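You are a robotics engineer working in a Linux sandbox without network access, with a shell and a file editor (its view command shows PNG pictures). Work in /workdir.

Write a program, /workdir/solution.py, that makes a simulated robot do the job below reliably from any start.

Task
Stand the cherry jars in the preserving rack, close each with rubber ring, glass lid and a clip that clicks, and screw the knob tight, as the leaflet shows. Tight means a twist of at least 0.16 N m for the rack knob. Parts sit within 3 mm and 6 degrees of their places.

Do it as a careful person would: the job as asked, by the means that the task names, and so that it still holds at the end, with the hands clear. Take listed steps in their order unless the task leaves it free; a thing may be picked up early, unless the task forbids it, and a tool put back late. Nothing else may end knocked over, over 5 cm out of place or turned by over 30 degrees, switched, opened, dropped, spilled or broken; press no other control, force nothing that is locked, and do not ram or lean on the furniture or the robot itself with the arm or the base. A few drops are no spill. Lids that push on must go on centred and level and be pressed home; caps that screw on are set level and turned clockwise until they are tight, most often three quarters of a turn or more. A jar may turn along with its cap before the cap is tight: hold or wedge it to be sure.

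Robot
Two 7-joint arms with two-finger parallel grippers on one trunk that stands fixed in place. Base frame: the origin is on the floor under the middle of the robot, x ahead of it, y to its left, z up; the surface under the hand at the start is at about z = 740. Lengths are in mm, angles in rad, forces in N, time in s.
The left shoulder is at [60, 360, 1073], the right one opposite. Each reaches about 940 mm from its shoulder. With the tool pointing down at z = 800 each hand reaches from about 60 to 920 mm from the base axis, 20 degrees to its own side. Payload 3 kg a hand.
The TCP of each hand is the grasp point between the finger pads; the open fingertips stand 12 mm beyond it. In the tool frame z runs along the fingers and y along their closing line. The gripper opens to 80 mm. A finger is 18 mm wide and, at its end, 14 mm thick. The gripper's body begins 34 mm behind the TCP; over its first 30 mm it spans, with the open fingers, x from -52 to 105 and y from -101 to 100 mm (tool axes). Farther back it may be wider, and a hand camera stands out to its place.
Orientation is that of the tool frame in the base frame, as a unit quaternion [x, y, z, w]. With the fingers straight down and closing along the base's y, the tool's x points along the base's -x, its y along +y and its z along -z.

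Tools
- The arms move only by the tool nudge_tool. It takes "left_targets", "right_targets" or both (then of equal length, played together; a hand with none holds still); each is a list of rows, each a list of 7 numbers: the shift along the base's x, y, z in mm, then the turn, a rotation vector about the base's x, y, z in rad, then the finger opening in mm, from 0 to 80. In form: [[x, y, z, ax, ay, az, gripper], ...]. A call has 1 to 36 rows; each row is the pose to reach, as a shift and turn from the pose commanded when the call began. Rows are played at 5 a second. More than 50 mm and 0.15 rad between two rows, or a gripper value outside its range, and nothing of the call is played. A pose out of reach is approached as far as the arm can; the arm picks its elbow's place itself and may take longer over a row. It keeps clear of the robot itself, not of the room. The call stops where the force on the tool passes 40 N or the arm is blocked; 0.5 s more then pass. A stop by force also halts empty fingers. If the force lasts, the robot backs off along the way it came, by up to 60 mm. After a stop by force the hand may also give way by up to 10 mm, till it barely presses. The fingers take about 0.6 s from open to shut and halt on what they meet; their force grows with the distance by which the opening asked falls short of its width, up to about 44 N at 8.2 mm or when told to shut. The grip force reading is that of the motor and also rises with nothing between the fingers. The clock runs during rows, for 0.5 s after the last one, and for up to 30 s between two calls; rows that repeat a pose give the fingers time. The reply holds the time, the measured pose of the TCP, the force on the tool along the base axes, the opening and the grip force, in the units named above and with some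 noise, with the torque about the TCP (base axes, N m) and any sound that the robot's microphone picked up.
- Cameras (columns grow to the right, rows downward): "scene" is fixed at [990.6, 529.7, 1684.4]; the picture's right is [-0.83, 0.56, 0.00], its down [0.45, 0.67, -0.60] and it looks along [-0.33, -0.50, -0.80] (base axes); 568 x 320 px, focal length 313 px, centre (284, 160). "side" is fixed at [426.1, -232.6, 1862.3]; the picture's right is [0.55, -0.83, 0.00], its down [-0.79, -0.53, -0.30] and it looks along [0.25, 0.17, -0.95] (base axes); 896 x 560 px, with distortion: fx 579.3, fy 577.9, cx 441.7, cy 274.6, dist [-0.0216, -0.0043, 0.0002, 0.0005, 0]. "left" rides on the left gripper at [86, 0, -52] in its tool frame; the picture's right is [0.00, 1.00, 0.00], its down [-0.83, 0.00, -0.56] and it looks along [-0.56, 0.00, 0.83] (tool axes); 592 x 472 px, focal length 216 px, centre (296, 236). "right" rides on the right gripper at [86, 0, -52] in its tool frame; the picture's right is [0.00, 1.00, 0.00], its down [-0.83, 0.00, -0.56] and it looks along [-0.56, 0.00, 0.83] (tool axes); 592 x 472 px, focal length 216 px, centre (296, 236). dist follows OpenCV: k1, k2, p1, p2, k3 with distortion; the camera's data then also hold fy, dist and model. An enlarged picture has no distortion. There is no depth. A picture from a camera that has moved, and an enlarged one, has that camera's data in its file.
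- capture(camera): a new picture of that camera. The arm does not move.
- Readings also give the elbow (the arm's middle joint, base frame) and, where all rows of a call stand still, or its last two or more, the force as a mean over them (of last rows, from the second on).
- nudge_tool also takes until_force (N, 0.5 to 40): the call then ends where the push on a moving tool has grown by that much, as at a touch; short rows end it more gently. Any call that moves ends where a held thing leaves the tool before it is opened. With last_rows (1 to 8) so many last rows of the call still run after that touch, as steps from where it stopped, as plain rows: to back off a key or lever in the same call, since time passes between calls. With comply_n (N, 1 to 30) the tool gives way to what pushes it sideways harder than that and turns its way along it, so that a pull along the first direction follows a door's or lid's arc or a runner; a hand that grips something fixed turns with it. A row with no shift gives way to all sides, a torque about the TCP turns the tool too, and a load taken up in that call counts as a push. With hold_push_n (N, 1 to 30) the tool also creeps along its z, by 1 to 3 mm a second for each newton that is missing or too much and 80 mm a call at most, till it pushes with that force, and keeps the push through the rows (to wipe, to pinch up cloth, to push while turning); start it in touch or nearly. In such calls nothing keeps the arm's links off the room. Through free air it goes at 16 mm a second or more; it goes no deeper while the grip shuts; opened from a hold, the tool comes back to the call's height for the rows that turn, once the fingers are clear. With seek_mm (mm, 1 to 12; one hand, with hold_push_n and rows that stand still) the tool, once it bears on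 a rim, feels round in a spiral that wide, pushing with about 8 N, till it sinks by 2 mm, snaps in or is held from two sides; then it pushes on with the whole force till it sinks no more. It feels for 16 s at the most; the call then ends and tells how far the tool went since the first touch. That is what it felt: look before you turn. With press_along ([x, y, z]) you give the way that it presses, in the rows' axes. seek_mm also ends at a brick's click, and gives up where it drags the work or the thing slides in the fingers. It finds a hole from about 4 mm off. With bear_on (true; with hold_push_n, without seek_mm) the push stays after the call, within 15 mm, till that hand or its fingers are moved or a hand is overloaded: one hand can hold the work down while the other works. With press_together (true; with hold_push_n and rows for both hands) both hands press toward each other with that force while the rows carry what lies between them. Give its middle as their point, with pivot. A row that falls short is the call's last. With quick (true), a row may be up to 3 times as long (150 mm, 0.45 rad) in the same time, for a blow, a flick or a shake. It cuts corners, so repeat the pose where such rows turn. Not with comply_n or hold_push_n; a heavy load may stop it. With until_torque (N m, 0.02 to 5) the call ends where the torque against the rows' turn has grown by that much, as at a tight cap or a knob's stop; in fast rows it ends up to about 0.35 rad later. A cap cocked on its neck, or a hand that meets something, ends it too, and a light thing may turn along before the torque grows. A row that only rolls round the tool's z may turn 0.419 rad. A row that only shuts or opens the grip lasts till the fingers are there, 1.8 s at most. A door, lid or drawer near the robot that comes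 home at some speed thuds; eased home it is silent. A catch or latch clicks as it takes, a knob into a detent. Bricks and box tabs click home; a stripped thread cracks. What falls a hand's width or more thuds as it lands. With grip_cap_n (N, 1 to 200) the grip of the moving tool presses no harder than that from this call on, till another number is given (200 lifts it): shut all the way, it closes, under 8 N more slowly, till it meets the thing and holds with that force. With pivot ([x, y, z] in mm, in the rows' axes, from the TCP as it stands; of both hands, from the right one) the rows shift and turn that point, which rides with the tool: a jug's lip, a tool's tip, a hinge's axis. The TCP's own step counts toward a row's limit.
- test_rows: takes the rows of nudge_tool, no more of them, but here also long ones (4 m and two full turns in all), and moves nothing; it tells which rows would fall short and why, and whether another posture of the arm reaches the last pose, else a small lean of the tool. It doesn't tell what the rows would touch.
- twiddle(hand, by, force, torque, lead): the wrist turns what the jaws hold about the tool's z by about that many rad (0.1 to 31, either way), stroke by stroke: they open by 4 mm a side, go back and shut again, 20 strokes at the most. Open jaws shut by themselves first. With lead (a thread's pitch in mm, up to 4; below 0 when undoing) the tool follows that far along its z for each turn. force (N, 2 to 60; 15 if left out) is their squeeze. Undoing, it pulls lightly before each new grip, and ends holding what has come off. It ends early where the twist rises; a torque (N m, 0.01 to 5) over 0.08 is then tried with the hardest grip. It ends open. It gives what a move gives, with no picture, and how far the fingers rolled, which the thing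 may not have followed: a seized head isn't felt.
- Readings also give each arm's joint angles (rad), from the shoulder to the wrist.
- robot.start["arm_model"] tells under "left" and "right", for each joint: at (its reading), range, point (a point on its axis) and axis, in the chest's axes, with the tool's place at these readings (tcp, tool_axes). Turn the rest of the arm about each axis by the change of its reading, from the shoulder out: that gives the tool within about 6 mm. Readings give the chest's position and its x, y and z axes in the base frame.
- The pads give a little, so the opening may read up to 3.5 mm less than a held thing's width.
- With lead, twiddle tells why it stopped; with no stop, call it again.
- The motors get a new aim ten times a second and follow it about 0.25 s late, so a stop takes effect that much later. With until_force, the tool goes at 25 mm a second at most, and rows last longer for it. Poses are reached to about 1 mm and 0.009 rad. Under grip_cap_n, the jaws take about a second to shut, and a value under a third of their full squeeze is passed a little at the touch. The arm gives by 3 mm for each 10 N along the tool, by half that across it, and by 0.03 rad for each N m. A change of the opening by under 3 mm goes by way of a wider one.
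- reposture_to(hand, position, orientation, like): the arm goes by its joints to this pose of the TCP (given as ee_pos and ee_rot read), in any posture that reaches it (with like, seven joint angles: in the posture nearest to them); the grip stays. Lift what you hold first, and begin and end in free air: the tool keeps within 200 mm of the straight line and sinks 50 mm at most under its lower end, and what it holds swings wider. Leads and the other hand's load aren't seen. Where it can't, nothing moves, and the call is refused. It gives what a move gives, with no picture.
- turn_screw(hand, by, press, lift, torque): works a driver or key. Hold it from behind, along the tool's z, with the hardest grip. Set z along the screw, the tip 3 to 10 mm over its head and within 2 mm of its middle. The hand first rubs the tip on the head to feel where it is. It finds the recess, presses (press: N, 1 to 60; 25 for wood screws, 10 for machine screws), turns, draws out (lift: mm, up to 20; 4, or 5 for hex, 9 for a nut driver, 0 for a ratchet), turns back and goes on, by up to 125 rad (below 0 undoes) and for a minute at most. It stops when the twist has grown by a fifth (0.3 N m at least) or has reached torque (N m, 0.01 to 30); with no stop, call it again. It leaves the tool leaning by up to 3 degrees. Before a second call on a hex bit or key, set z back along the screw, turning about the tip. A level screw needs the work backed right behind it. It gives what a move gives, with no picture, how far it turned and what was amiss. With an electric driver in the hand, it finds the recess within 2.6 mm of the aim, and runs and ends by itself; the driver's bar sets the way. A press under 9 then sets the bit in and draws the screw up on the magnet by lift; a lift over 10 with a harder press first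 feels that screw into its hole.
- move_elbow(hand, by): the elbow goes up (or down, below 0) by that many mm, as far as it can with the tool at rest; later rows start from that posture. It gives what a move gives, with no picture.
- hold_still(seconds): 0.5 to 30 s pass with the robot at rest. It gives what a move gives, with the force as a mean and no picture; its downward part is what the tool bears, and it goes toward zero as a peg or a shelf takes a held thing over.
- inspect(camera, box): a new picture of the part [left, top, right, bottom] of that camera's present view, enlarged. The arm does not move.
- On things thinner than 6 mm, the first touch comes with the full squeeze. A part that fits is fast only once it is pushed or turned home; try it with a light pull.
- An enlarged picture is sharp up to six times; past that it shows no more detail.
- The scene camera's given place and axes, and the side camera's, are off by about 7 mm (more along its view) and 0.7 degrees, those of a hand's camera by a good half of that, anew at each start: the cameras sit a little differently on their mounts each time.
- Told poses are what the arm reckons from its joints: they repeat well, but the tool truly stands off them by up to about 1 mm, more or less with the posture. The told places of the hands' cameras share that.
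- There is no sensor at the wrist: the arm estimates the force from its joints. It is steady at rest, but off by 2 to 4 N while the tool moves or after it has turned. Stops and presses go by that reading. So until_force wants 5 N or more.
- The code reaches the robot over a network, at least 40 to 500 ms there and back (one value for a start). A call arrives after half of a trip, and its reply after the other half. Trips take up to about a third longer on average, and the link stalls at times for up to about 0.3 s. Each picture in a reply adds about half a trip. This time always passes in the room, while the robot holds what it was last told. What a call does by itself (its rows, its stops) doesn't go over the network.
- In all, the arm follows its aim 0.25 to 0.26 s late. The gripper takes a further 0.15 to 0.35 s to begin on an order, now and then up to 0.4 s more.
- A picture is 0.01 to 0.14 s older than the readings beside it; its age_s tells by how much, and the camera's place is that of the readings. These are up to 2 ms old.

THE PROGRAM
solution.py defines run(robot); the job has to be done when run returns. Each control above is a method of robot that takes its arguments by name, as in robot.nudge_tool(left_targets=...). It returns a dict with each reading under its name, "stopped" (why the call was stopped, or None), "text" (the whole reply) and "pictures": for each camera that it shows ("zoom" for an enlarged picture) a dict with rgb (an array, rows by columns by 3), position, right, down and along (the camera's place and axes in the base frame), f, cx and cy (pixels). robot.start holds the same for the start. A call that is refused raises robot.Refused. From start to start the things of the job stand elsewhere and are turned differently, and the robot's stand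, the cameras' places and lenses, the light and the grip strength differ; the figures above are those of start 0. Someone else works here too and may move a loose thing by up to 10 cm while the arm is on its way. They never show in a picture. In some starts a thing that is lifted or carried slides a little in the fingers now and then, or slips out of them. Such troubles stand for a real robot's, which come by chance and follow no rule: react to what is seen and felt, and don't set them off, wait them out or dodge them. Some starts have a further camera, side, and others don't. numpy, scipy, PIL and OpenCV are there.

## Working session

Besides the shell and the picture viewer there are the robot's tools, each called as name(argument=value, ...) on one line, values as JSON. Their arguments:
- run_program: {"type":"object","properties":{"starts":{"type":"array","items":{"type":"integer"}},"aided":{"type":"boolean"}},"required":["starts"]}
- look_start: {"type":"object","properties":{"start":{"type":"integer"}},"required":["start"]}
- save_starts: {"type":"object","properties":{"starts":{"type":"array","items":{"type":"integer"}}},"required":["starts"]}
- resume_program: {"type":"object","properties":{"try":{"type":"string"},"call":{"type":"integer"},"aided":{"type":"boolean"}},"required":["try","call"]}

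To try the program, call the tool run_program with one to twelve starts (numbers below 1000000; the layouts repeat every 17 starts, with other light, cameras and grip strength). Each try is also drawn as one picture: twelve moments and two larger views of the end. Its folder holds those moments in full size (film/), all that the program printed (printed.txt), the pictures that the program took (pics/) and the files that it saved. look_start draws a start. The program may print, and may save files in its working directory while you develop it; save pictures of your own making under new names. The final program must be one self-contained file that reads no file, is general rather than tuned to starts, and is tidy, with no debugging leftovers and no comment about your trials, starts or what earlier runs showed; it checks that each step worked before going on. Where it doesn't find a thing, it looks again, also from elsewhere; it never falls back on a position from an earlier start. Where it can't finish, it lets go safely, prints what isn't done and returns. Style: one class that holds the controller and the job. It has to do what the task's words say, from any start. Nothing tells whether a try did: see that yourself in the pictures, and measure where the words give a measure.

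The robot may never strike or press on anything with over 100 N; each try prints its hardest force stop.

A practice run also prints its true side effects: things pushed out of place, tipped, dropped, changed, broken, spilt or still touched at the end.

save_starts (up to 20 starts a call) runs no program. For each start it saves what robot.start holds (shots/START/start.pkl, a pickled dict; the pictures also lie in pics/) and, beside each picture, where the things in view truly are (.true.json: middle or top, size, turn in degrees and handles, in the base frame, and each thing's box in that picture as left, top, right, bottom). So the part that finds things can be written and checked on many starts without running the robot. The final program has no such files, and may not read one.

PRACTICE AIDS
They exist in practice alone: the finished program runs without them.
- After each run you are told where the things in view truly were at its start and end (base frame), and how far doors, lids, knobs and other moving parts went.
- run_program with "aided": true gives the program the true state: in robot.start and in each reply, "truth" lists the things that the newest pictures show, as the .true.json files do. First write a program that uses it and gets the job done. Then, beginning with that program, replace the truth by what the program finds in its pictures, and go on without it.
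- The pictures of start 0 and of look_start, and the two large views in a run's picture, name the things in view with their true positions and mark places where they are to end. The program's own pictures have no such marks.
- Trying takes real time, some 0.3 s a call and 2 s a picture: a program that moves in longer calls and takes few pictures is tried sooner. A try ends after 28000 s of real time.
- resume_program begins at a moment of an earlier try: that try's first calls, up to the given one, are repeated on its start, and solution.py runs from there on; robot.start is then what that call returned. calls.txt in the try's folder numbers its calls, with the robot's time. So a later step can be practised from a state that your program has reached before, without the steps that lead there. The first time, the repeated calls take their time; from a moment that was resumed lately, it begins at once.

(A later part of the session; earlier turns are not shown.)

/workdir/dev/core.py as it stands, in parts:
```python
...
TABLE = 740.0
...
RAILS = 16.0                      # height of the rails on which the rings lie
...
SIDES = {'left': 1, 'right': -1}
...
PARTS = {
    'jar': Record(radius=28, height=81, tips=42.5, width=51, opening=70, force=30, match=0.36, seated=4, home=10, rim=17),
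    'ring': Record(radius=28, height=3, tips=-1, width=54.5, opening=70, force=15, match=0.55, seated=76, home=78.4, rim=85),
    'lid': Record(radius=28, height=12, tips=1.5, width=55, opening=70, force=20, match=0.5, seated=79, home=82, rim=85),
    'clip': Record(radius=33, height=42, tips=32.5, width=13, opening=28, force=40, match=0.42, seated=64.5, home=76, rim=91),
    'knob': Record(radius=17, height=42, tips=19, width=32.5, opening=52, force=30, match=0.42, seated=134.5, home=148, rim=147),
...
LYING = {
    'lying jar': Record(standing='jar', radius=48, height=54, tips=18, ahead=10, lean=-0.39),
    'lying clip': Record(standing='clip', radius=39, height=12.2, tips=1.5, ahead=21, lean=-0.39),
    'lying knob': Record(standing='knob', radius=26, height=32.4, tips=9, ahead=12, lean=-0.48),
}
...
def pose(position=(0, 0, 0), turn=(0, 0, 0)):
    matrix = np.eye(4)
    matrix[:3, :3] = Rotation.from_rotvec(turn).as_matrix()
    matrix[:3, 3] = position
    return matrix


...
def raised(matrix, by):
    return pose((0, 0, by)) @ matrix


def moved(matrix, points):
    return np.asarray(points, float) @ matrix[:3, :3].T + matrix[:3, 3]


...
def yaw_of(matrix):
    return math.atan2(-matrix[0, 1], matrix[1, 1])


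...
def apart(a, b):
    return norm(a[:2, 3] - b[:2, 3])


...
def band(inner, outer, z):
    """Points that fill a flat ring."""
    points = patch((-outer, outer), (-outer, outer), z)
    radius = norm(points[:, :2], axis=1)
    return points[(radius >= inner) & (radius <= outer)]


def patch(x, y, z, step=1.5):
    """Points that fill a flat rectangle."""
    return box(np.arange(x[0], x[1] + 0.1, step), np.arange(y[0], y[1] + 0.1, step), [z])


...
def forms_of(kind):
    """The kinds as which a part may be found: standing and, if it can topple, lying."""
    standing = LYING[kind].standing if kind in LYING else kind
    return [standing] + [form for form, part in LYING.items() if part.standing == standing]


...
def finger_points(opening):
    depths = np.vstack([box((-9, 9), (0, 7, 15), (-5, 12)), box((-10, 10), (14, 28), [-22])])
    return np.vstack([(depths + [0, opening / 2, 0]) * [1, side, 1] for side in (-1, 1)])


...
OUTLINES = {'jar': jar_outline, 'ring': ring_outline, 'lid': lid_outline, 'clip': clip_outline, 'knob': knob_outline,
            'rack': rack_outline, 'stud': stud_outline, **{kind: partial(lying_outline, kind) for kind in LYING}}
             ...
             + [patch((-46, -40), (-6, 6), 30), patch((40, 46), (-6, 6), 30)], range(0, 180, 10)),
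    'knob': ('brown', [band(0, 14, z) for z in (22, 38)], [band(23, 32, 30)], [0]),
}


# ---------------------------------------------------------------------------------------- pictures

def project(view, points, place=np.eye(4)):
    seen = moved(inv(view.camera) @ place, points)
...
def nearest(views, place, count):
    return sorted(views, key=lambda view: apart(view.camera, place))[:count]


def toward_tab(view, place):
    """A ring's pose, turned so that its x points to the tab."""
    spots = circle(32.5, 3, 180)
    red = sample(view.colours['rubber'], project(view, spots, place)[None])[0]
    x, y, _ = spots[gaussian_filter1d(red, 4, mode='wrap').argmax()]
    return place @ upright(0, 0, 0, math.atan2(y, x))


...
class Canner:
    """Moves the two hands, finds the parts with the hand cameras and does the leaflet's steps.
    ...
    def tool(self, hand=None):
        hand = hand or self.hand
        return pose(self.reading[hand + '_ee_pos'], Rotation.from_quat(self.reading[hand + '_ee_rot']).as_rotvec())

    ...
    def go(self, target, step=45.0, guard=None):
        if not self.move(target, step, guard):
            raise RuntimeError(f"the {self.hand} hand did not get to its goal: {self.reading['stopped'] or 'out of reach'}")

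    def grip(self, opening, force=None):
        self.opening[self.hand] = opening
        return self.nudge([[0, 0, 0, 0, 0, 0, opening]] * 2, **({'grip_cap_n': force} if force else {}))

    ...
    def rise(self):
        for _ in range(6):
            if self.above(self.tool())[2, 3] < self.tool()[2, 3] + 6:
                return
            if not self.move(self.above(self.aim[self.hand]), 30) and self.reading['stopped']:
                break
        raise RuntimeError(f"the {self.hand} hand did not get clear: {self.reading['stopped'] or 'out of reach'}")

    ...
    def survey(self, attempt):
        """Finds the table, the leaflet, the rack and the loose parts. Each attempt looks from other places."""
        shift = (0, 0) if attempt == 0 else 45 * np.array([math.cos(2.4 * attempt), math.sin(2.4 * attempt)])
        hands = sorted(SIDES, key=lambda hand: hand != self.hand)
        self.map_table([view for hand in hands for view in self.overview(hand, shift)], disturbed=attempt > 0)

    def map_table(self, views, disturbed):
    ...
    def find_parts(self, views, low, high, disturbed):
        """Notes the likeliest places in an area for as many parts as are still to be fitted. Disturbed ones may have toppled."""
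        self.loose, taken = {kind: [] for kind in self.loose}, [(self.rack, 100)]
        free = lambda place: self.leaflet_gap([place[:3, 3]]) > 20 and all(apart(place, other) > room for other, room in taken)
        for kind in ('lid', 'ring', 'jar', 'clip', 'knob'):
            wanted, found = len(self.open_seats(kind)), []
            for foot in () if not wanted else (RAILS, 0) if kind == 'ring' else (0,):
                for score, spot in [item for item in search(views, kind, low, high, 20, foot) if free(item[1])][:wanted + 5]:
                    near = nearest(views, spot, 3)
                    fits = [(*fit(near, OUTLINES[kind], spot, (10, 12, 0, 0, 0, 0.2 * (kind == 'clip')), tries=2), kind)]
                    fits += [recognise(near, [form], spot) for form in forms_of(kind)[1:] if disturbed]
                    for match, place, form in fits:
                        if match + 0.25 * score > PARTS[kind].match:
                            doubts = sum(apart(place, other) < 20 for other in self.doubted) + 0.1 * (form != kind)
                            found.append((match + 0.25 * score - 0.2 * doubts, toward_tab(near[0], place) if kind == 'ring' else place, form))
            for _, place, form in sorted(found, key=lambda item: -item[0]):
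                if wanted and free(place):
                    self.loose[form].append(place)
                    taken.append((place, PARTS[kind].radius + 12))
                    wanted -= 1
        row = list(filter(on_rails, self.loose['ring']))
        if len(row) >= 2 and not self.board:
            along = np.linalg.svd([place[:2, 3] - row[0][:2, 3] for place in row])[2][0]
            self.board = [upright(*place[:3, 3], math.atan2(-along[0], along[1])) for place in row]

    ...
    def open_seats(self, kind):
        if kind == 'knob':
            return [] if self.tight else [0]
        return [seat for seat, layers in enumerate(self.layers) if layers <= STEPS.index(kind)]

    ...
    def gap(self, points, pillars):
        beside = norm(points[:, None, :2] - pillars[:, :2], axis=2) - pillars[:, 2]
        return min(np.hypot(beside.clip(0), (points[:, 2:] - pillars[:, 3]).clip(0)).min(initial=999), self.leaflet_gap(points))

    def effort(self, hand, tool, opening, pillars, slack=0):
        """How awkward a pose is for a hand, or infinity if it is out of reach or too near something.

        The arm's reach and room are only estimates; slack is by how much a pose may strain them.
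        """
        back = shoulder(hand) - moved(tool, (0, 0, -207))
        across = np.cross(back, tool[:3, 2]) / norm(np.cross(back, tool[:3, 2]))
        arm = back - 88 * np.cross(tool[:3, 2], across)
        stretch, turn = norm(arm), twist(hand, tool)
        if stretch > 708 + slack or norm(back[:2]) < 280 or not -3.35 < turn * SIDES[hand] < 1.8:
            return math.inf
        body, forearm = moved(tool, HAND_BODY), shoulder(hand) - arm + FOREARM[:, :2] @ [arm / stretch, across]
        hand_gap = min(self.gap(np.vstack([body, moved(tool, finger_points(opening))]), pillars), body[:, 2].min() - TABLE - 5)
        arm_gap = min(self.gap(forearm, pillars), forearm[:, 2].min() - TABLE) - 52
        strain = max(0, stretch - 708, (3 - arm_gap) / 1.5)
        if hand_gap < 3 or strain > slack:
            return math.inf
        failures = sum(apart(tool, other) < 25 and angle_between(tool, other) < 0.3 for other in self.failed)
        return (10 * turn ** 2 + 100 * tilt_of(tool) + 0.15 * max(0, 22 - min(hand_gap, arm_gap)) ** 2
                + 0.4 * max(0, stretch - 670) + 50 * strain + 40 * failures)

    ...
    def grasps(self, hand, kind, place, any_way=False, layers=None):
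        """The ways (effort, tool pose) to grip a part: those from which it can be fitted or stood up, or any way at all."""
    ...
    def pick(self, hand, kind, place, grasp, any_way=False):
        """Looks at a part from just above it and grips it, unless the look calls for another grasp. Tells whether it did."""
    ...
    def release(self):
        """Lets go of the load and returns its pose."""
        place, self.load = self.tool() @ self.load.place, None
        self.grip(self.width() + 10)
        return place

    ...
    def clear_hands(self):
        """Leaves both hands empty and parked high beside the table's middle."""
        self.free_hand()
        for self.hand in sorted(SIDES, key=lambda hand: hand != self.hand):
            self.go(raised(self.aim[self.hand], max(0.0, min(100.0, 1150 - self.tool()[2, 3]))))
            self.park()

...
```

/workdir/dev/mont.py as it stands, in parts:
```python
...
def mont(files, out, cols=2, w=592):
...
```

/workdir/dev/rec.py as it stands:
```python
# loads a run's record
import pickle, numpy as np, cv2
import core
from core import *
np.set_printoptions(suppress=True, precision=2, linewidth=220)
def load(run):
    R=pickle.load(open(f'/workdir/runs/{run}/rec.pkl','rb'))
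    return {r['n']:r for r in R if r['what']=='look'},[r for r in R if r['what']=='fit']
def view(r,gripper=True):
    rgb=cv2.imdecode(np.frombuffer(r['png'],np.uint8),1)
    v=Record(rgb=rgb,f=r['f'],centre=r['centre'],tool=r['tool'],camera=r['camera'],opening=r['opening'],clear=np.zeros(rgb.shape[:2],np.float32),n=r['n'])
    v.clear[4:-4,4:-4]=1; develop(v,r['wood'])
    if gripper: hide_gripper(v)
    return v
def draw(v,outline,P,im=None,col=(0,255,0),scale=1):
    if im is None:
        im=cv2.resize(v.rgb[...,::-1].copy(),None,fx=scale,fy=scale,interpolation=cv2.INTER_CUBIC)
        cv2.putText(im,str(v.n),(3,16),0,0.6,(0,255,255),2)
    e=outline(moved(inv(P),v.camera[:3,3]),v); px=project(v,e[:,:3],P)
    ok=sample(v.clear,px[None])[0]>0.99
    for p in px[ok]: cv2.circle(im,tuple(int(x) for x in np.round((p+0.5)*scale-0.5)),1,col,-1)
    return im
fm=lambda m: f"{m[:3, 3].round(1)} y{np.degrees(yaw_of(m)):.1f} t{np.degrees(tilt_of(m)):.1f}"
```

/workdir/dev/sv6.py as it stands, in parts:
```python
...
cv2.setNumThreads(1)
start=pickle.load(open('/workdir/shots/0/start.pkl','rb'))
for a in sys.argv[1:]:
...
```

run_program(starts=[3,5,16])

```text
start 3: the program ran to its end; ended at 675 s after 217 calls; force stops 0; side effects: none; picture: runs/017_start3/film.png
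truly, at the start (base frame, mm): preserving rack middle [581.0, 3.0, 813.0], turned -93.0 degrees; small cherry jar middle [527.0, 185.0, 780.0], turned 39.0 degrees; rubber jar ring middle [424.0, -135.0, 757.0], turned -10.0 degrees; glass jar lid middle [574.0, -285.0, 746.0], turned 85.0 degrees; small cherry jar middle [679.0, 221.0, 780.0], turned -164.0 degrees; rubber jar ring middle [423.0, -209.0, 757.0], turned 10.0 degrees; glass jar lid middle [754.0, -146.0, 746.0], turned -10.0 degrees; small cherry jar middle [741.0, 26.0, 780.0], turned 60.0 degrees; rubber jar ring middle [423.0, -284.0, 757.0], turned 5.0 degrees; glass jar lid middle [519.0, -444.0, 746.0], turned -27.0 degrees; small cherry jar middle [411.0, 501.0, 780.0], turned 56.0 degrees; rubber jar ring middle [422.0, -360.0, 757.0], turned -15.0 degrees; glass jar lid middle [716.0, -260.0, 746.0], turned -38.0 degrees; spring clip middle [386.0, 20.0, 761.0], turned -92.0 degrees; spring clip middle [447.0, 185.0, 761.0], turned -101.0 degrees; spring clip middle [702.0, 383.0, 761.0], turned -18.0 degrees
truly, at the end (base frame, mm): preserving rack middle [581.0, 3.0, 813.0], turned -93.0 degrees; small cherry jar middle [557.0, 200.0, 780.0], turned -61.0 degrees; rubber jar ring middle [424.0, -135.0, 757.0], turned -10.0 degrees; glass jar lid middle [574.0, -285.0, 746.0], turned 85.0 degrees; small cherry jar middle [679.0, 221.0, 780.0], turned -164.0 degrees; rubber jar ring middle [423.0, -209.0, 757.0], turned 10.0 degrees; glass jar lid middle [754.0, -146.0, 746.0], turned -10.0 degrees; small cherry jar middle [741.0, 26.0, 780.0], turned 60.0 degrees; rubber jar ring middle [423.0, -284.0, 757.0], turned 5.0 degrees; glass jar lid middle [519.0, -444.0, 746.0], turned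 -27.0 degrees; small cherry jar middle [411.0, 501.0, 780.0], turned 56.0 degrees; rubber jar ring middle [422.0, -360.0, 757.0], turned -15.0 degrees; glass jar lid middle [716.0, -260.0, 746.0], turned -38.0 degrees; spring clip middle [618.0, -180.0, 761.0], turned -140.0 degrees; spring clip middle [447.0, 185.0, 761.0], turned -101.0 degrees; spring clip middle [702.0, 383.0, 761.0], turned -18.0 degrees
setback 97 the lying jar is not where it was seen
setback 182 the fingers met something on their way round the lying clip

start 5: the program crashed; ended at 97 s after 37 calls; force stops 0; side effects: none; picture: runs/017_start5/film.png
truly, at the start (base frame, mm): preserving rack middle [523.0, 4.0, 813.0], turned -83.0 degrees; small cherry jar middle [591.0, 287.0, 780.0], turned -79.0 degrees; rubber jar ring middle [383.0, -174.0, 757.0], turned -15.0 degrees; glass jar lid middle [701.0, 54.0, 746.0], turned -35.0 degrees; small cherry jar middle [491.0, 421.0, 780.0], turned -19.0 degrees; rubber jar ring middle [377.0, -247.0, 757.0], turned 5.0 degrees; glass jar lid middle [484.0, -174.0, 746.0], turned -177.0 degrees; small cherry jar middle [427.0, 235.0, 780.0], turned 132.0 degrees; rubber jar ring middle [370.0, -322.0, 757.0], turned 0.0 degrees; glass jar lid middle [627.0, -246.0, 746.0], turned -141.0 degrees; small cherry jar middle [338.0, 315.0, 780.0], turned -99.0 degrees; rubber jar ring middle [363.0, -398.0, 757.0], turned -20.0 degrees; glass jar lid middle [568.0, -339.0, 746.0], turned -39.0 degrees; spring clip middle [613.0, 192.0, 761.0], turned -76.0 degrees; spring clip middle [456.0, 325.0, 761.0], turned 41.0 degrees; spring clip middle [633.0, 391.0, 761.0], turned -157.0 degrees
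truly, at the end (base frame, mm): preserving rack middle [523.0, 4.0, 813.0], turned -83.0 degrees; small cherry jar middle [591.0, 287.0, 780.0], turned -79.0 degrees; rubber jar ring middle [383.0, -174.0, 757.0], turned -15.0 degrees; glass jar lid middle [701.0, 54.0, 746.0], turned -35.0 degrees; small cherry jar middle [491.0, 421.0, 780.0], turned -19.0 degrees; rubber jar ring middle [377.0, -247.0, 757.0], turned 5.0 degrees; glass jar lid middle [484.0, -174.0, 746.0], turned -177.0 degrees; small cherry jar middle [427.0, 235.0, 780.0], turned 132.0 degrees; rubber jar ring middle [370.0, -322.0, 757.0], turned 0.0 degrees; glass jar lid middle [627.0, -246.0, 746.0], turned -141.0 degrees; small cherry jar middle [338.0, 315.0, 780.0], turned -99.0 degrees; rubber jar ring middle [363.0, -398.0, 757.0], turned -20.0 degrees; glass jar lid middle [568.0, -339.0, 746.0], turned -39.0 degrees; spring clip middle [613.0, 192.0, 761.0], turned -76.0 degrees; spring clip middle [456.0, 325.0, 761.0], turned 41.0 degrees; spring clip middle [652.0, 341.0, 746.0], turned -158.0 degrees
CRASH
Traceback (most recent call last):
  File "solution.py", line 1261, in run
    try: _S.job.run()
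         ~~~~~~~~~~^^
  File "solution.py", line 1273, in _harness
    _, grasp, hand, place = min(ways, key=lambda w: w[0])
                            ~~~^^^^^^^^^^^^^^^^^^^^^^^^^^
ValueError: min() iterable argument is empty

start 16: the program ran to its end; ended at 606 s after 214 calls; force stops 0; side effects: none; picture: runs/017_start16/film.png
truly, at the start (base frame, mm): preserving rack middle [668.0, -50.0, 813.0], turned -90.0 degrees; small cherry jar middle [700.0, 162.0, 780.0], turned -128.0 degrees; rubber jar ring middle [557.0, -283.0, 757.0], turned -15.0 degrees; glass jar lid middle [697.0, -232.0, 746.0], turned -50.0 degrees; small cherry jar middle [830.0, 38.0, 780.0], turned -64.0 degrees; rubber jar ring middle [551.0, -356.0, 757.0], turned 5.0 degrees; glass jar lid middle [823.0, -153.0, 746.0], turned -146.0 degrees; small cherry jar middle [658.0, 352.0, 780.0], turned -155.0 degrees; rubber jar ring middle [545.0, -431.0, 757.0], turned 0.0 degrees; glass jar lid middle [722.0, -333.0, 746.0], turned -177.0 degrees; small cherry jar middle [516.0, 52.0, 780.0], turned -21.0 degrees; rubber jar ring middle [538.0, -507.0, 757.0], turned -20.0 degrees; glass jar lid middle [664.0, -523.0, 746.0], turned 2.0 degrees; spring clip middle [569.0, 208.0, 761.0], turned 61.0 degrees; spring clip middle [792.0, 154.0, 761.0], turned 162.0 degrees; spring clip middle [880.0, 177.0, 761.0], turned 58.0 degrees
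truly, at the end (base frame, mm): preserving rack middle [668.0, -50.0, 813.0], turned -90.0 degrees; small cherry jar middle [700.0, 162.0, 780.0], turned -128.0 degrees; rubber jar ring middle [557.0, -283.0, 757.0], turned -15.0 degrees; glass jar lid middle [697.0, -232.0, 746.0], turned -50.0 degrees; small cherry jar middle [830.0, 38.0, 780.0], turned -64.0 degrees; rubber jar ring middle [551.0, -356.0, 757.0], turned 5.0 degrees; glass jar lid middle [823.0, -153.0, 746.0], turned -146.0 degrees; small cherry jar middle [668.0, 368.0, 780.0], turned 105.0 degrees; rubber jar ring middle [545.0, -431.0, 757.0], turned 0.0 degrees; glass jar lid middle [722.0, -333.0, 746.0], turned -177.0 degrees; small cherry jar middle [516.0, 52.0, 780.0], turned -21.0 degrees; rubber jar ring middle [538.0, -507.0, 757.0], turned -20.0 degrees; glass jar lid middle [664.0, -523.0, 746.0], turned 2.0 degrees; spring clip middle [553.0, 205.0, 746.0], turned 90.0 degrees; spring clip middle [792.0, 154.0, 761.0], turned 162.0 degrees; spring clip middle [880.0, 177.0, 761.0], turned 58.0 degrees
setback 116 the left hand did not get to its goal: out of reach
setback 145 the fingers met something on their way round the lying clip
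setback 166 the fingers met something on their way round the lying clip
setback 187 the fingers met something on their way round the lying clip
setback 209 the fingers met something on their way round the lying clip
```

```bash
cd /workdir; grep -E "^(stand_up|fetch|set_down|SETBACK|take lying|  fit (pick|measure_load)|   lying)" runs/017_start3/log.txt | cut -c1-130 | tail -42; echo; awk -v a=96 -v b=145 '{if($2=="nudge"||$2=="twidd")n=$1; if((n>=a&&n<=117)||(n>=138&&n<=b))print}' runs/017_start16/log.txt | grep -v "fit survey" | cut -c1-150
```

```text
  fit pick lying jar [116] q0.41 [551.8 205.5 739.6] y-13.3 t0.0 d [-0.16  0.23 -0.43] [ 0.   -0.    0.39]
stand_up lying jar [551.8 205.5 739.6] y-13.3 t0.0
fetch lying jar
  fit pick lying jar [121] q0.45 [552.  207.8 740.5] y-13.3 t0.0 d [-0.35  2.29  0.91] [-0. -0.  0.]
  fit pick recognise lying jar q0.42 [552.5 207.7 740. ] y-13.3 t0.0
  fit pick lying jar [121] q0.45 [552.1 207.7 740.4] y-13.1 t0.0 d [-0.4  -0.06  0.4 ] [ 0.   -0.    0.23]
take lying jar [552.1 207.7 740.4] y-13.1 t0.0 [561.8 205.5 770.4] y-13.1 t0.0
set_down [566.7 196.1 770.1] y-20.0 t0.1
  fit measure_load lying jar [129] q0.38 [557.6 200.  785. ] y-19.9 t0.8 d [-0.04  0.05 -0.39] [ 0.   -0.79  0.09]
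stand_up lying jar [557.5 199.3 740. ] y-19.9 t0.0
  fit pick lying jar [138] q0.34 [561.5 210.8 739.8] y-19.9 t0.0 d [-0.15 12.16 -0.24] [-0. -0.  0.]
  fit pick recognise lying jar q0.45 [564.9 213.5 740. ] y-17.6 t0.0
  fit pick lying jar [138] q0.45 [565.  213.4 740.1] y-17.6 t0.0 d [ 0.09 -0.08  0.14] [-0.   -0.    0.08]
stand_up lying jar [565.  213.4 740.1] y-17.6 t0.0
fetch lying jar
  fit pick lying jar [144] q0.43 [563.3 215.6 740. ] y-17.6 t0.0 d [-2.34  1.65 -0.14] [ 0. -0. -0.]
  fit pick recognise lying jar q0.45 [563.4 215.8 740. ] y-18.7 t0.0
  fit pick lying jar [144] q0.45 [563.3 215.8 740.1] y-18.6 t0.0 d [-0.12 -0.08  0.09] [ 0.   -0.    0.12]
take lying jar [563.3 215.8 740.1] y-18.6 t0.0 [572.7 212.6 770.1] y-18.6 t0.0
set_down [566.8 196.  769.6] y-20.0 t0.2
  fit measure_load lying jar [152] q0.38 [557.9 199.5 784.4] y-19.9 t1.2 d [ 0.07  0.04 -0.21] [ 0.   -0.99  0.11]
stand_up lying jar [556.8 199.6 740. ] y-19.9 t0.0
  fit pick lying jar [161] q0.46 [559.5 197.2 740.5] y-19.9 t0.0 d [ 3.39 -1.41  0.47] [ 0. -0. -0.]
  fit pick recognise lying jar q0.47 [559.2 197.4 740. ] y-20.3 t0.0
  fit pick lying jar [161] q0.48 [559.4 197.4 740.2] y-20.5 t0.0 d [0.16 0.11 0.22] [ 0.   -0.   -0.17]
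take lying jar [559.4 197.4 740.2] y-20.5 t0.0 [570.9 193.1 772. ] y159.5 t22.3
set_down [552.9 201.9 793.2] y150.1 t67.8
  fit measure_load jar_outline [169] q0.54 [559.3 197.8 784.1] y60.1 t1.1 d [-0.19 -1.99 -1.12] [-1.12  0.12  0.07]
stand_up lying clip [439.7  17.4 740. ] y178.9 t0.0
  fit pick lying clip [179] q0.55 [441.4  19.8 739.4] y178.9 t0.0 d [-1.65 -2.44 -0.6 ] [ 0. -0.  0.]
  fit pick recognise lying clip q0.51 [440.2  19.8 740. ] y179.2 t0.0
  fit pick lying clip [179] q0.57 [441.3  20.  739.5] y179.5 t0.0 d [-1.06 -0.19 -0.51] [ 0.   -0.    0.34]
take lying clip [441.3  20.  739.5] y179.5 t0.0 [418.   20.2 754.7] y-0.5 t22.3
SETBACK 182 the fingers met something on their way round the lying clip
   lying clip [440.9  21.2 740. ] y-178.2 t0.0
stand_up lying clip [440.9  21.2 740. ] y-178.2 t0.0
  fit pick lying clip [201] q0.49 [443.4  20.1 737.6] y-178.2 t0.0 d [-2.47  1.21 -2.42] [-0. -0.  0.]
  fit pick recognise lying clip q0.50 [439.1  19.8 740. ] y-179.8 t0.0
  fit pick lying clip [201] q0.55 [440.3  19.6 739.4] y180.0 t0.0 d [-1.17  0.18 -0.56] [-0.   -0.   -0.18]
take lying clip [440.3  19.6 739.4] y180.0 t0.0 [417.   19.7 754.7] y-0.0 t22.3
set_down [ 622.6 -186.7  784.1] y-50.1 t67.6
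  fit measure_load clip_outline [209] q0.62 [ 617.  -179.7  784. ] y-140.0 t0.3 d [ 0.11 -0.24 -1.17] [-0.03 -0.   -0.13]

    96 nudge 203.2 l [449.7, 560.5, 1150.0] F [0.6, -1.4, -0.4] w 61.7 0.1 J0.4 
    97 nudge 204.8 r [506.7, -399.3, 1149.8] F [0.1, 0.1, -0.4] w 42.5 0.1 J-0.0 
    99 nudge 207.0 r [647.0, -199.7, 1149.4] F [1.1, 0.2, 0.6] w 42.5 0.1 J0.0 
    101 nudge 209.2 r [486.6, -9.4, 1150.2] F [1.3, -0.7, 0.5] w 42.5 0.0 J0.0 
  table [796.6 -51.8 740. ] y-0.0 t0.0 leaflet [924. -54. 740.] y2.0 t0.0 rack [670.8 -51.2 740. ] y-0.1 t0.0
   jar [700.6 160.4 740. ] y0.0 t0.0 [512.1  51.3 740. ] y-0.0 t0.0 [830.2  36.4 740. ] y0.0 t0.0
   ring [ 540.9 -433.4  756. ] y11.0 t0.0 [ 534.3 -508.   756. ] y-19.0 t0.0 [ 547.4 -358.4  756. ] y11.0 t0.0 [ 553.9 -283.4  756. ] y-11.0 t0.0
   lid [ 827.6 -155.5  740. ] y-0.0 t0.0 [ 724.3 -335.8  740. ] y0.0 t0.0 [ 699.8 -234.1  740. ] y0.0 t0.0 [ 666.7 -526.6  740. ] y-0.0 t0.0
   clip [534.7 307.7 740. ] y79.4 t0.0 [785.6 154.3 740. ] y161.8 t0.0 [881.5 173.1 740. ] y57.1 t0.0 [ 516.7 -314.   740. ] y87.0 t0.0
   knob [ 761.9 -434.1  740. ] y-0.0 t0.0
   lying jar [677.  346.7 740. ] y0.8 t0.0
stand_up lying jar [677.  346.7 740. ] y0.8 t0.0
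pick left lying jar [677.  346.7 740. ] y0.8 t0.0 [689.2 346.8 771.8] y-179.2 t22.3
    103 nudge 242.7 r [449.8, -560.5, 1149.1] F [-0.6, -0.3, -0.5] w 42.5 0.0 J0.3 
    104 nudge 246.2 l [569.9, 453.1, 1040.0] F [1.6, -3.3, -2.8] w 69.8 0.0 J0.9 
    105 nudge 249.8 l [689.1, 346.6, 929.6] F [-0.6, -4.8, -3.3] w 69.8 0.1 J0.6 
    106 nudge 254.9 l [689.3, 346.9, 821.3] F [1.0, -0.4, 1.7] w 69.8 0.0 J0.5 
  fit pick lying jar [107] q0.41 [684.4 344.4 741.6] y0.8 t0.0 d [ 7.43 -2.36  1.63] [ 0.  0. -0.]
  fit pick recognise lying jar q0.42 [683.4 345.1 740. ] y-1.9 t0.0
  fit pick lying jar [107] q0.43 [683.6 345.2 740.3] y-2.0 t0.0 d [0.23 0.09 0.29] [ 0.   -0.   -0.11]
take lying jar [683.6 345.2 740.3] y-2.0 t0.0 [695.9 344.8 772.1] y178.0 t22.3
    108 nudge 267.0 l [696.0, 344.8, 822.5] F [-0.3, 0.5, 1.5] w 69.8 0.1 J0.6 
    109 nudge 268.0 l [695.8, 344.7, 812.3] F [-0.4, -0.1, 2.6] w 69.8 0.1 J0.6 
    110 nudge 270.7 l [695.6, 344.8, 771.9] F [1.4, -1.4, 0.1] w 69.8 0.1 J0.5 
    111 nudge 272.1 l [696.0, 344.5, 772.2] F [1.5, -1.1, -2.2] w 50.8 21.6 J0.5 
set_down [689.1 353.9 792.9] y70.2 t67.4
    112 nudge 274.2 l [695.5, 345.0, 947.5] F [2.2, 0.1, -2.9] w 50.8 21.1 J0.6 
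    113 nudge 277.4 l [694.2, 347.1, 952.9] F [1.6, 2.4, -5.1] w 50.8 21.3 J1.1 
    114 nudge 280.8 l [692.6, 349.5, 957.7] F [1.8, 1.5, -3.4] w 50.8 20.9 J1.6 
    115 nudge 284.2 l [689.9, 352.4, 963.0] F [2.4, 3.5, -1.6] w 50.8 20.8 J0.7 
    116 nudge 285.8 l [687.1, 351.5, 962.6] F [1.5, 6.4, -3.6] w 50.8 21.5 J0.5  left hand out of reach, approached as far as the arm can: row 2 (row 
SETBACK 116 the left hand did not get to its goal: out of reach
free_hand
    117 nudge 286.8 l [687.2, 351.8, 962.7] F [1.4, 6.0, -3.3] w 50.8 20.8 J0.5 
    139 nudge 356.8 r [450.4, -560.5, 1150.4] F [1.0, 0.6, 0.5] w 42.5 0.0 J0.5 
    140 nudge 359.7 l [571.3, 206.7, 928.4] F [0.5, -6.0, -1.7] w 27.9 0.1 J-0.4 
    141 nudge 366.4 l [570.8, 206.8, 779.1] F [0.0, 0.2, 1.2] w 27.9 0.1 J-0.3 
  fit pick lying clip [142] q0.56 [552.2 206.3 738.3] y-0.9 t0.0 d [ 3.6  -0.58 -1.68] [-0.  0.  0.]
  fit pick recognise lying clip q0.52 [551.2 205.8 740. ] y-0.6 t0.0
  fit pick lying clip [142] q0.54 [550.9 205.6 740.4] y-0.4 t0.0 d [-0.25 -0.16  0.37] [ 0.   -0.    0.22]
take lying clip [550.9 205.6 740.4] y-0.4 t0.0 [573.1 205.5 755. ] y-0.4 t11.5
    143 nudge 374.0 l [573.0, 205.3, 780.2] F [-0.1, -0.3, 0.4] w 27.9 0.1 J-0.3 
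    144 nudge 374.9 l [573.2, 205.2, 770.3] F [0.8, 1.1, 0.3] w 27.9 0.1 J-0.3 
    145 nudge 377.4 l [574.2, 205.0, 762.6] F [0.5, 0.5, 0.7] w 27.9 0.0 J-0.3 stopped in row 9 (left hand): the force on the tool changed by as much 
SETBACK 145 the fingers met something on their way round the lying clip
free_hand
```

```bash
cd /workdir; for s in 3 16; do grep -E "^(take (clip|knob|jar)|harness|survey|   (lying|clip|knob))" runs/017_start$s/log.txt | cut -c1-150; echo; done; cd dev; python3 - <<'E'
from rec import *; from mont import mont
ims=[]
for run in ('017_start3','017_start16'):
    L,F=load(run); S=[r for n,r in sorted(L.items()) if r['stack'][-1:]==['survey']][6:12]
    for r in S:
        if abs(abs(r['tool'][1,3])-230)<45: ims.append(view(r).rgb[20:330,:,::-1].copy())
mont(ims,'m.png',2,750)
E
```

```text
survey 0
   clip [446.4 183.7 740. ] y79.4 t0.0 [701.9 383.3 740. ] y161.4 t0.0 [547.9 286.6 740. ] y16.3 t0.0 [384.4  20.6 740. ] y87.1 t0.0
   knob [ 516.7 -147.5  740. ] y-0.0 t0.0
take clip [385.7  20.5 739.9] y88.3 t0.0 [385.7  20.5 784.4] y-1.7 t0.0
take clip [549.4 287.7 740. ] y16.3 t0.0 [549.4 287.7 784.5] y-73.7 t0.0
take knob [ 518.8 -145.9  740.1] y-20.5 t0.0 [ 518.8 -145.9  771.1] y-50.5 t0.0
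harness the left hand did not get to its goal: out of reach
take jar [527.4 185.8 740. ] y-0.0 t0.0 [527.4 185.8 794.5] y-20.0 t0.0
survey 1
   clip [446.4 183.2 740. ] y78.8 t0.0 [701.3 383.6 740. ] y160.6 t0.0 [ 962.7 -316.3  740. ] y0.1 t0.0
   knob [ 514.8 -162.1  740. ] y-0.0 t0.0
   lying jar [559.1 222.2 740. ] y-102.0 t0.0
   lying clip [439.   21.1 740. ] y179.5 t0.0
survey 2
   clip [447.3 184.5 740. ] y79.0 t0.0 [701.  383.6 740. ] y162.1 t0.0
   knob [ 515.4 -161.9  740. ] y0.0 t0.0
   lying jar [546.3 229.1 740. ] y-104.3 t0.0
   lying clip [439.7  17.4 740. ] y178.9 t0.0 [ 964.6 -330.1  740. ] y86.3 t0.0
survey 3
   clip [701.6 383.  740. ] y160.7 t0.0 [446.5 184.1 740. ] y79.8 t0.0 [ 952.  -314.7  740. ] y2.9 t0.0
   knob [ 514.7 -162.1  740. ] y-0.0 t0.0
   lying clip [440.9  21.2 740. ] y-178.2 t0.0

survey 0
   clip [564.1 207.  740. ] y60.9 t0.0 [540.5 325.7 740. ] y108.6 t0.0 [873.1 178.3 740. ] y58.8 t0.0 [785.5 154.3 740. ] y161.3 t0.0
   knob [ 778.3 -443.   740. ] y-0.0 t0.0
take clip [569.2 208.3 740.2] y60.8 t0.0 [569.2 208.3 784.7] y-29.2 t0.0
take clip [544.2 326.  740.5] y107.8 t0.0 [544.2 326.  785. ] y17.8 t0.0
harness the left hand did not get to its goal: stopped in row 2 (left hand): the force on the tool changed by as much as was asked; the commanded pose
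take knob [ 776.5 -440.4  740.2] y4.0 t0.0 [ 776.5 -440.4  771.2] y4.0 t0.0
harness the right hand did not get to its goal: out of reach
take jar [658.1 352.6 740.1] y0.0 t0.0 [658.1 352.6 794.6] y-0.0 t0.0
survey 1
   clip [534.7 307.7 740. ] y79.4 t0.0 [785.6 154.3 740. ] y161.8 t0.0 [881.5 173.1 740. ] y57.1 t0.0 [ 516.7 -314.   740. ] y87.0 t0.0
   knob [ 761.9 -434.1  740. ] y-0.0 t0.0
   lying jar [677.  346.7 740. ] y0.8 t0.0
survey 2
   clip [786.2 154.4 740. ] y161.8 t0.0 [535.  307.8 740. ] y79.9 t0.0 [874.2 178.  740. ] y59.9 t0.0
   knob [ 761.3 -434.2  740. ] y0.0 t0.0
   lying clip [548.6 206.9 740. ] y-0.9 t0.0
survey 3
   clip [873.9 177.7 740. ] y59.6 t0.0 [535.  307.3 740. ] y79.4 t0.0 [785.  154.9 740. ] y161.3 t0.0
   knob [ 761.5 -433.7  740. ] y-0.0 t0.0
   lying clip [549.9 206.3 740. ] y-4.5 t0.0
survey 4
   clip [784.9 154.8 740. ] y161.8 t0.0 [872.6 178.5 740. ] y59.7 t0.0 [534.7 307.8 740. ] y80.3 t0.0
   knob [ 762.3 -434.   740. ] y-0.0 t0.0
   lying clip [549.3 206.5 740. ] y-1.0 t0.0
survey 5
   clip [873.4 177.7 740. ] y59.8 t0.0 [786.5 153.6 740. ] y160.6 t0.0 [534.9 307.7 740. ] y79.8 t0.0
   knob [ 761.6 -433.5  740. ] y-0.0 t0.0
   lying clip [545.9 202.5 740. ] y0.6 t0.0
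```

View /workdir/dev/m.png

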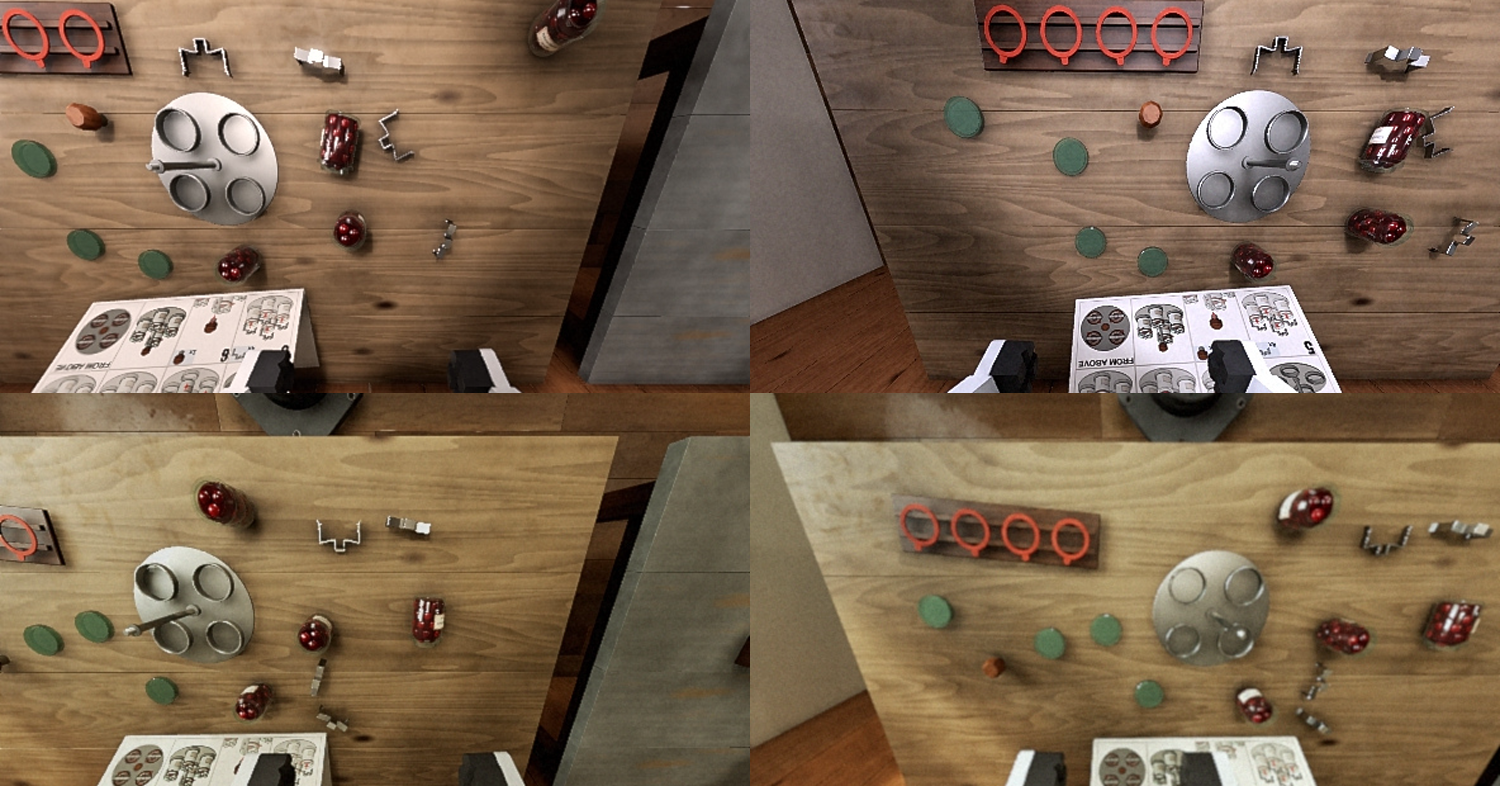

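```bash
cd /workdir/dev; python3 - <<'E'
h=open('head.py').read(); j=open('job.py').read()
def rep(s,a,b):
    assert s.count(a)==1,(s.count(a),a); return s.replace(a,b)
h=rep(h,"height=12.2, tips=1.5, ahead=21","height=12.2, tips=1.5, ahead=24")
h=rep(h,"""[band(23, 32, 30)], [0]),
}""","""[band(23, 32, 30)], [0]),
    'lying jar': ('cherry', [patch((-34, 26), (-19, 19), 27)], [band(48, 58, 27), patch((-30, 30), (32, 40), 27), patch((-30, 30), (-40, -32), 27)],
                  range(0, 360, 20)),
    'lying clip': ('steel', [patch((-20, 10), (y, y), 6) for y in (-30, 30)] + [patch((9, 9), (-30, 30), 6), patch((12, 21), (-7, 7), 6, 4.5)],
                   [patch((-20, -2), (-20, 20), 6, 3), band(42, 48, 6)], range(0, 360, 15)),
    'lying knob': ('brown', [patch((-2, 18), (-13, 13), 16), patch((-18, -2), (-7, 7), 16)], [band(29, 38, 16)], range(0, 360, 20)),
}""")
j=rep(j,j[j.index("            wanted, found = len(self.open_seats(kind)), []"):j.index("            for _, place, form in sorted(found")],
'''            wanted, found = len(self.open_seats(kind)), []
            forms = [(kind, RAILS)] * (kind == 'ring') + [(form, 0) for form in (forms_of(kind) if disturbed else [kind])]
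            for form, foot in forms if wanted else ():
                for score, place in [item for item in search(views, form, low, high, 20, foot) if free(item[1])][:wanted + 5]:
                    near = nearest(views, place, 3)
                    match, place = fit(near, OUTLINES[form], place, (10, 12, 0, 0, 0, 0.2 * (form == 'clip' or form in LYING)), tries=2)
                    if match + 0.25 * score > PARTS[kind].match:
                        doubts = sum(apart(place, other) < 20 for other in self.doubted) + 0.1 * (form in LYING)
                        found.append((match + 0.25 * score - 0.2 * doubts, toward_tab(near[0], place) if kind == 'ring' else place, form))
''')
j=rep(j,'''        hand_gap = min(self.gap(np.vstack([body, moved(tool, finger_points(opening))]), pillars), body[:, 2].min() - TABLE - 5)
''','''        hand_gap, table_gap = self.gap(np.vstack([body, moved(tool, finger_points(opening))]), pillars), body[:, 2].min() - TABLE - 5
''')
j=rep(j,"        if hand_gap < 3 or strain > slack:","        if min(hand_gap, table_gap) < 3 or strain > slack:")
j=rep(j,"0.15 * max(0, 22 - min(hand_gap, arm_gap)) ** 2\n","0.15 * sum(max(0, 22 - gap) ** 2 for gap in (min(hand_gap, arm_gap), table_gap))\n")
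open('head.py','w').write(h); open('job.py','w').write(j)
E
cat head.py job.py > core.py; cat > ly2.py <<'E'
from rec import *; import time, sys
cv2.setNumThreads(1)
start=pickle.load(open('/workdir/shots/0/start.pkl','rb'))
_fit,_search=core.fit,core.search
for a in sys.argv[1:]:
    run,i=a.split(':'); i=int(i); L,F=load(run.replace('/','_start'))
    S=[r for n,r in sorted(L.items()) if r['stack'][-1:]==['survey']]
    J=Canner(Record(start=start)); J.layers=S[6*i]['layers']; t=time.time(); C=[]; SC={}
    def search(v,kind,*a):
        r=_search(v,kind,*a)
        for s,p in r: SC[id(p)]=(s,p,kind)
        return r
    def fit(v,o,p,*a,**k):
        q,P=_fit(v,o,p,*a,**k)
        if id(p) in SC and 'clip' in SC[id(p)][2]: C.append((q+0.25*SC[id(p)][0],SC[id(p)][2][0],P[:2,3].round()))
        return q,P
    core.fit,core.search=fit,search
    J.map_table([view(r) for r in S[6*i:6*i+6]],True)
    print(a,round(time.time()-t),'s',{k:[f'{p[0,3]:.0f},{p[1,3]:.0f} y{np.degrees(yaw_of(p)):.0f}' for p in l] for k,l in J.loose.items() if l and k in LYING})
    print('    ',' '.join(f'{k}{q:.2f}({p[0]:.0f},{p[1]:.0f})' for q,k,p in sorted(C,key=lambda c:-c[0])[:10]),flush=True)
E
export OMP_NUM_THREADS=1 OPENBLAS_NUM_THREADS=1; (python3 ly2.py 017/3:1 017/3:3 014/50:1 014/50:9 014/55:1 > o1.txt &  python3 ly2.py 017/16:1 017/16:5 014/50:5 014/57:1 014/63:1 > o2.txt; wait); cat o1.txt o2.txt
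```

```text
017/3:1 53 s {'lying jar': ['544,207 y166'], 'lying clip': ['439,21 y180', '542,294 y-64']}
     l0.93(439,21) c0.91(446,183) l0.85(542,294) c0.82(701,384) c0.67(963,-316) l0.59(705,386) l0.59(976,-327) l0.59(442,183) c0.58(434,17) c0.52(912,-313)
017/3:3 57 s {'lying clip': ['442,21 y-180', '542,293 y-63']}
     l0.95(442,21) c0.88(702,383) c0.86(446,184) l0.84(542,293) c0.69(952,-315) l0.61(701,385) l0.60(440,181) c0.57(433,19) l0.55(996,-328) c0.53(461,-193)
014/50:1 20 s {'lying clip': ['830,236 y-22']}
     l0.84(830,236) c0.66(819,233) l0.57(546,-246) l0.52(957,217) l0.49(759,7) c0.43(657,-658) c0.42(747,23) l0.42(970,345) c0.41(739,-133) c0.39(931,233)
014/50:9 21 s {'lying clip': ['829,237 y-20']}
     l0.85(829,237) c0.55(737,-129) l0.49(779,216) c0.47(755,17) l0.46(1104,-666) l0.46(957,252) c0.43(992,-296) l0.42(690,-668) l0.39(1122,239) c0.39(725,44)
014/55:1 22 s {}
     c0.84(661,90) c0.84(455,277) c0.82(569,231) l0.57(578,220) l0.56(655,98) l0.56(492,-250) l0.53(534,-271) l0.50(445,282) l0.49(534,-517) c0.45(492,-532)
017/16:1 54 s {'lying jar': ['678,347 y-179'], 'lying clip': ['550,202 y1']}
     c0.78(535,308) c0.77(785,155) l0.75(550,202) c0.70(881,173) l0.58(883,177) c0.57(559,-479) l0.56(532,313) l0.56(797,152) l0.55(922,203) l0.54(542,268)
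017/16:5 59 s {'lying clip': ['546,202 y1']}
     l0.85(546,202) c0.82(873,178) c0.76(786,154) c0.76(535,308) l0.62(879,174) c0.60(563,204) l0.56(523,318) c0.55(564,-479) l0.52(1047,199) l0.51(1079,569)
014/50:5 21 s {'lying clip': ['828,236 y-21']}
     l0.85(828,236) c0.62(822,232) l0.60(544,-536) c0.53(750,-116) l0.51(1099,-314) c0.47(751,18) l0.44(958,221) l0.39(1115,267) c0.39(1079,-328) c0.37(1099,271)
014/57:1 26 s {}
     c0.79(443,109) c0.77(452,25) c0.75(550,244) c0.68(627,260) l0.65(1050,-720) l0.54(443,111) l0.54(1036,532) l0.53(451,27) l0.53(510,-195) l0.51(553,247)
014/63:1 26 s {}
     c0.82(471,292) c0.80(534,316) c0.79(522,531) c0.79(591,205) l0.62(589,205) l0.58(469,296) l0.57(999,315) l0.56(519,527) l0.56(454,-140) l0.55(532,321)
```

```bash
cd /workdir/dev; python3 - <<'E'
import pickle
P=[pickle.load(open(f'/workdir/shots/{s}/start.pkl','rb'))['left_ee_pos'] for s in (5,16)]; print(P)
open('t_lying.py','w').write('''

# ---- practice harness: topples a clip and the knob before the job begins
_run0 = Canner.run
def _harness(self):
    if min(norm(np.array(self.reading['left_ee_pos']) - p) for p in %r) < 1.5:
        self.clear_hands(); self.survey(0)
        for kind in ('clip', 'knob'):
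            _, grasp, hand, place = min([(*w, h, p) for h in SIDES for p in self.loose[kind] for w in self.grasps(h, kind, p)[:1]], key=lambda w: w[0])
            if self.pick(hand, kind, place, grasp):
                self.release(); self.go(raised(self.tool(), 30)); self.grip(0); t = self.tool()
                self.go(t @ pose((30, 0, 0))); self.go(t @ pose((30, 0, 30 - (12 if kind == 'knob' else 2)))); self.go(self.tool() @ pose((-32, 0, 0)), 6); self.grip(40); self.rise()
        s0 = self.survey; self.survey = lambda attempt: s0(attempt + 1)
    _run0(self)
Canner.run = _harness
''' % P)
E
cat core.py hooks.py t_lying.py > ../solution.py; python3 plan.py 0 1 2 9 11 14 16 | cut -c1-330
```

```text
[[490.6, 246.7, 1079.8], [626.8, 148.7, 1003.9]]
0 lc[clip (839,159 y-27 t7)->(708,283 y10 t7)] lj0 lj3 lj1 lj2 lr0 rr3 rr2 rr1 rl3 rl1 rl[lid (850,-319 y-0 t7)->(808,-317 y-0 t7)] rl2 rl<107>[lid (883,-150 y10 t25)->(586,143 y-10 t25)] ll0 lc0 lc3 lc1 rc2 rk0 15.7
1 rr[rack (805,-68 y20 t7)->(742,-105 y20 t7)] rj3 rj0 lj1 lj<49>[jar (905,294 y-0 t21)->(661,96 y-20 t21)] rj2 rr3 rr0 rr2 rr1 rl3 rl0 rl[lid (875,-268 y-10 t13)->(822,-286 y30 t13)] rl2 rl<64>[lid (899,-361 y-20 t21)->(801,-304 y-20 t21)] rl1 rc3 lc1 lc[clip (751,187 y28 t0)->(643,115 y-40 t0)] rc0 lc[clip (851,198 y15 t7)->(6
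2 rc[clip (622,-11 y86 t0)->(573,41 y10 t0)] rj0 lj3 lj1 lj2 rr0 rr3 rr1 rr2 rl0 rl3 rl1 rl2 lc0 lc3 lc1 lc2 rk0 10.5
9 rl<46>[lid (834,-176 y-20 t7)->(734,-393 y0 t7)] rj3 lj0 lj1 lj[jar (866,135 y-20 t17)->(793,168 y-20 t17)] lj2 rr3 rr0 rr2 rr1 rl3 rl0 rl2 rl1 rc3 lc0 lc1 lc2 rk[knob (848,-255 y15 t7)->(814,-273 y15 t7)] rk0 9.9
11 lj3 lj0 lj2 lj<68>[jar (891,123 y-30 t31)->(798,156 y-10 t31)] lj1 rr3 rr0 rr2 rr1 rl3 rl0 rl2 rl1 lc3 lc0 lc2 lc1 rk0 6.5
14 rc[clip (449,181 y20 t11)->(386,-62 y60 t11)] lj3 lj0 lj2 lj1 rr3 rr0 rr2 rr1 rl3 rl0 rl2 rl1 lc3 lc0 lc2 lc1 lk0 11.5
16 rj3 lj0 lj1 lj[jar (825,36 y-20 t13)->(680,149 y-20 t13)] lj2 rr3 rr0 rr2 rr1 rl3 rl0 rl2 rl[lid (825,-156 y10 t7)->(800,-191 y-10 t7)] rl1 rc3 lc0 lc1 lc[clip (871,178 y-31 t17)->(799,209 y-10 t17)] lc2 rk0 6.7
```

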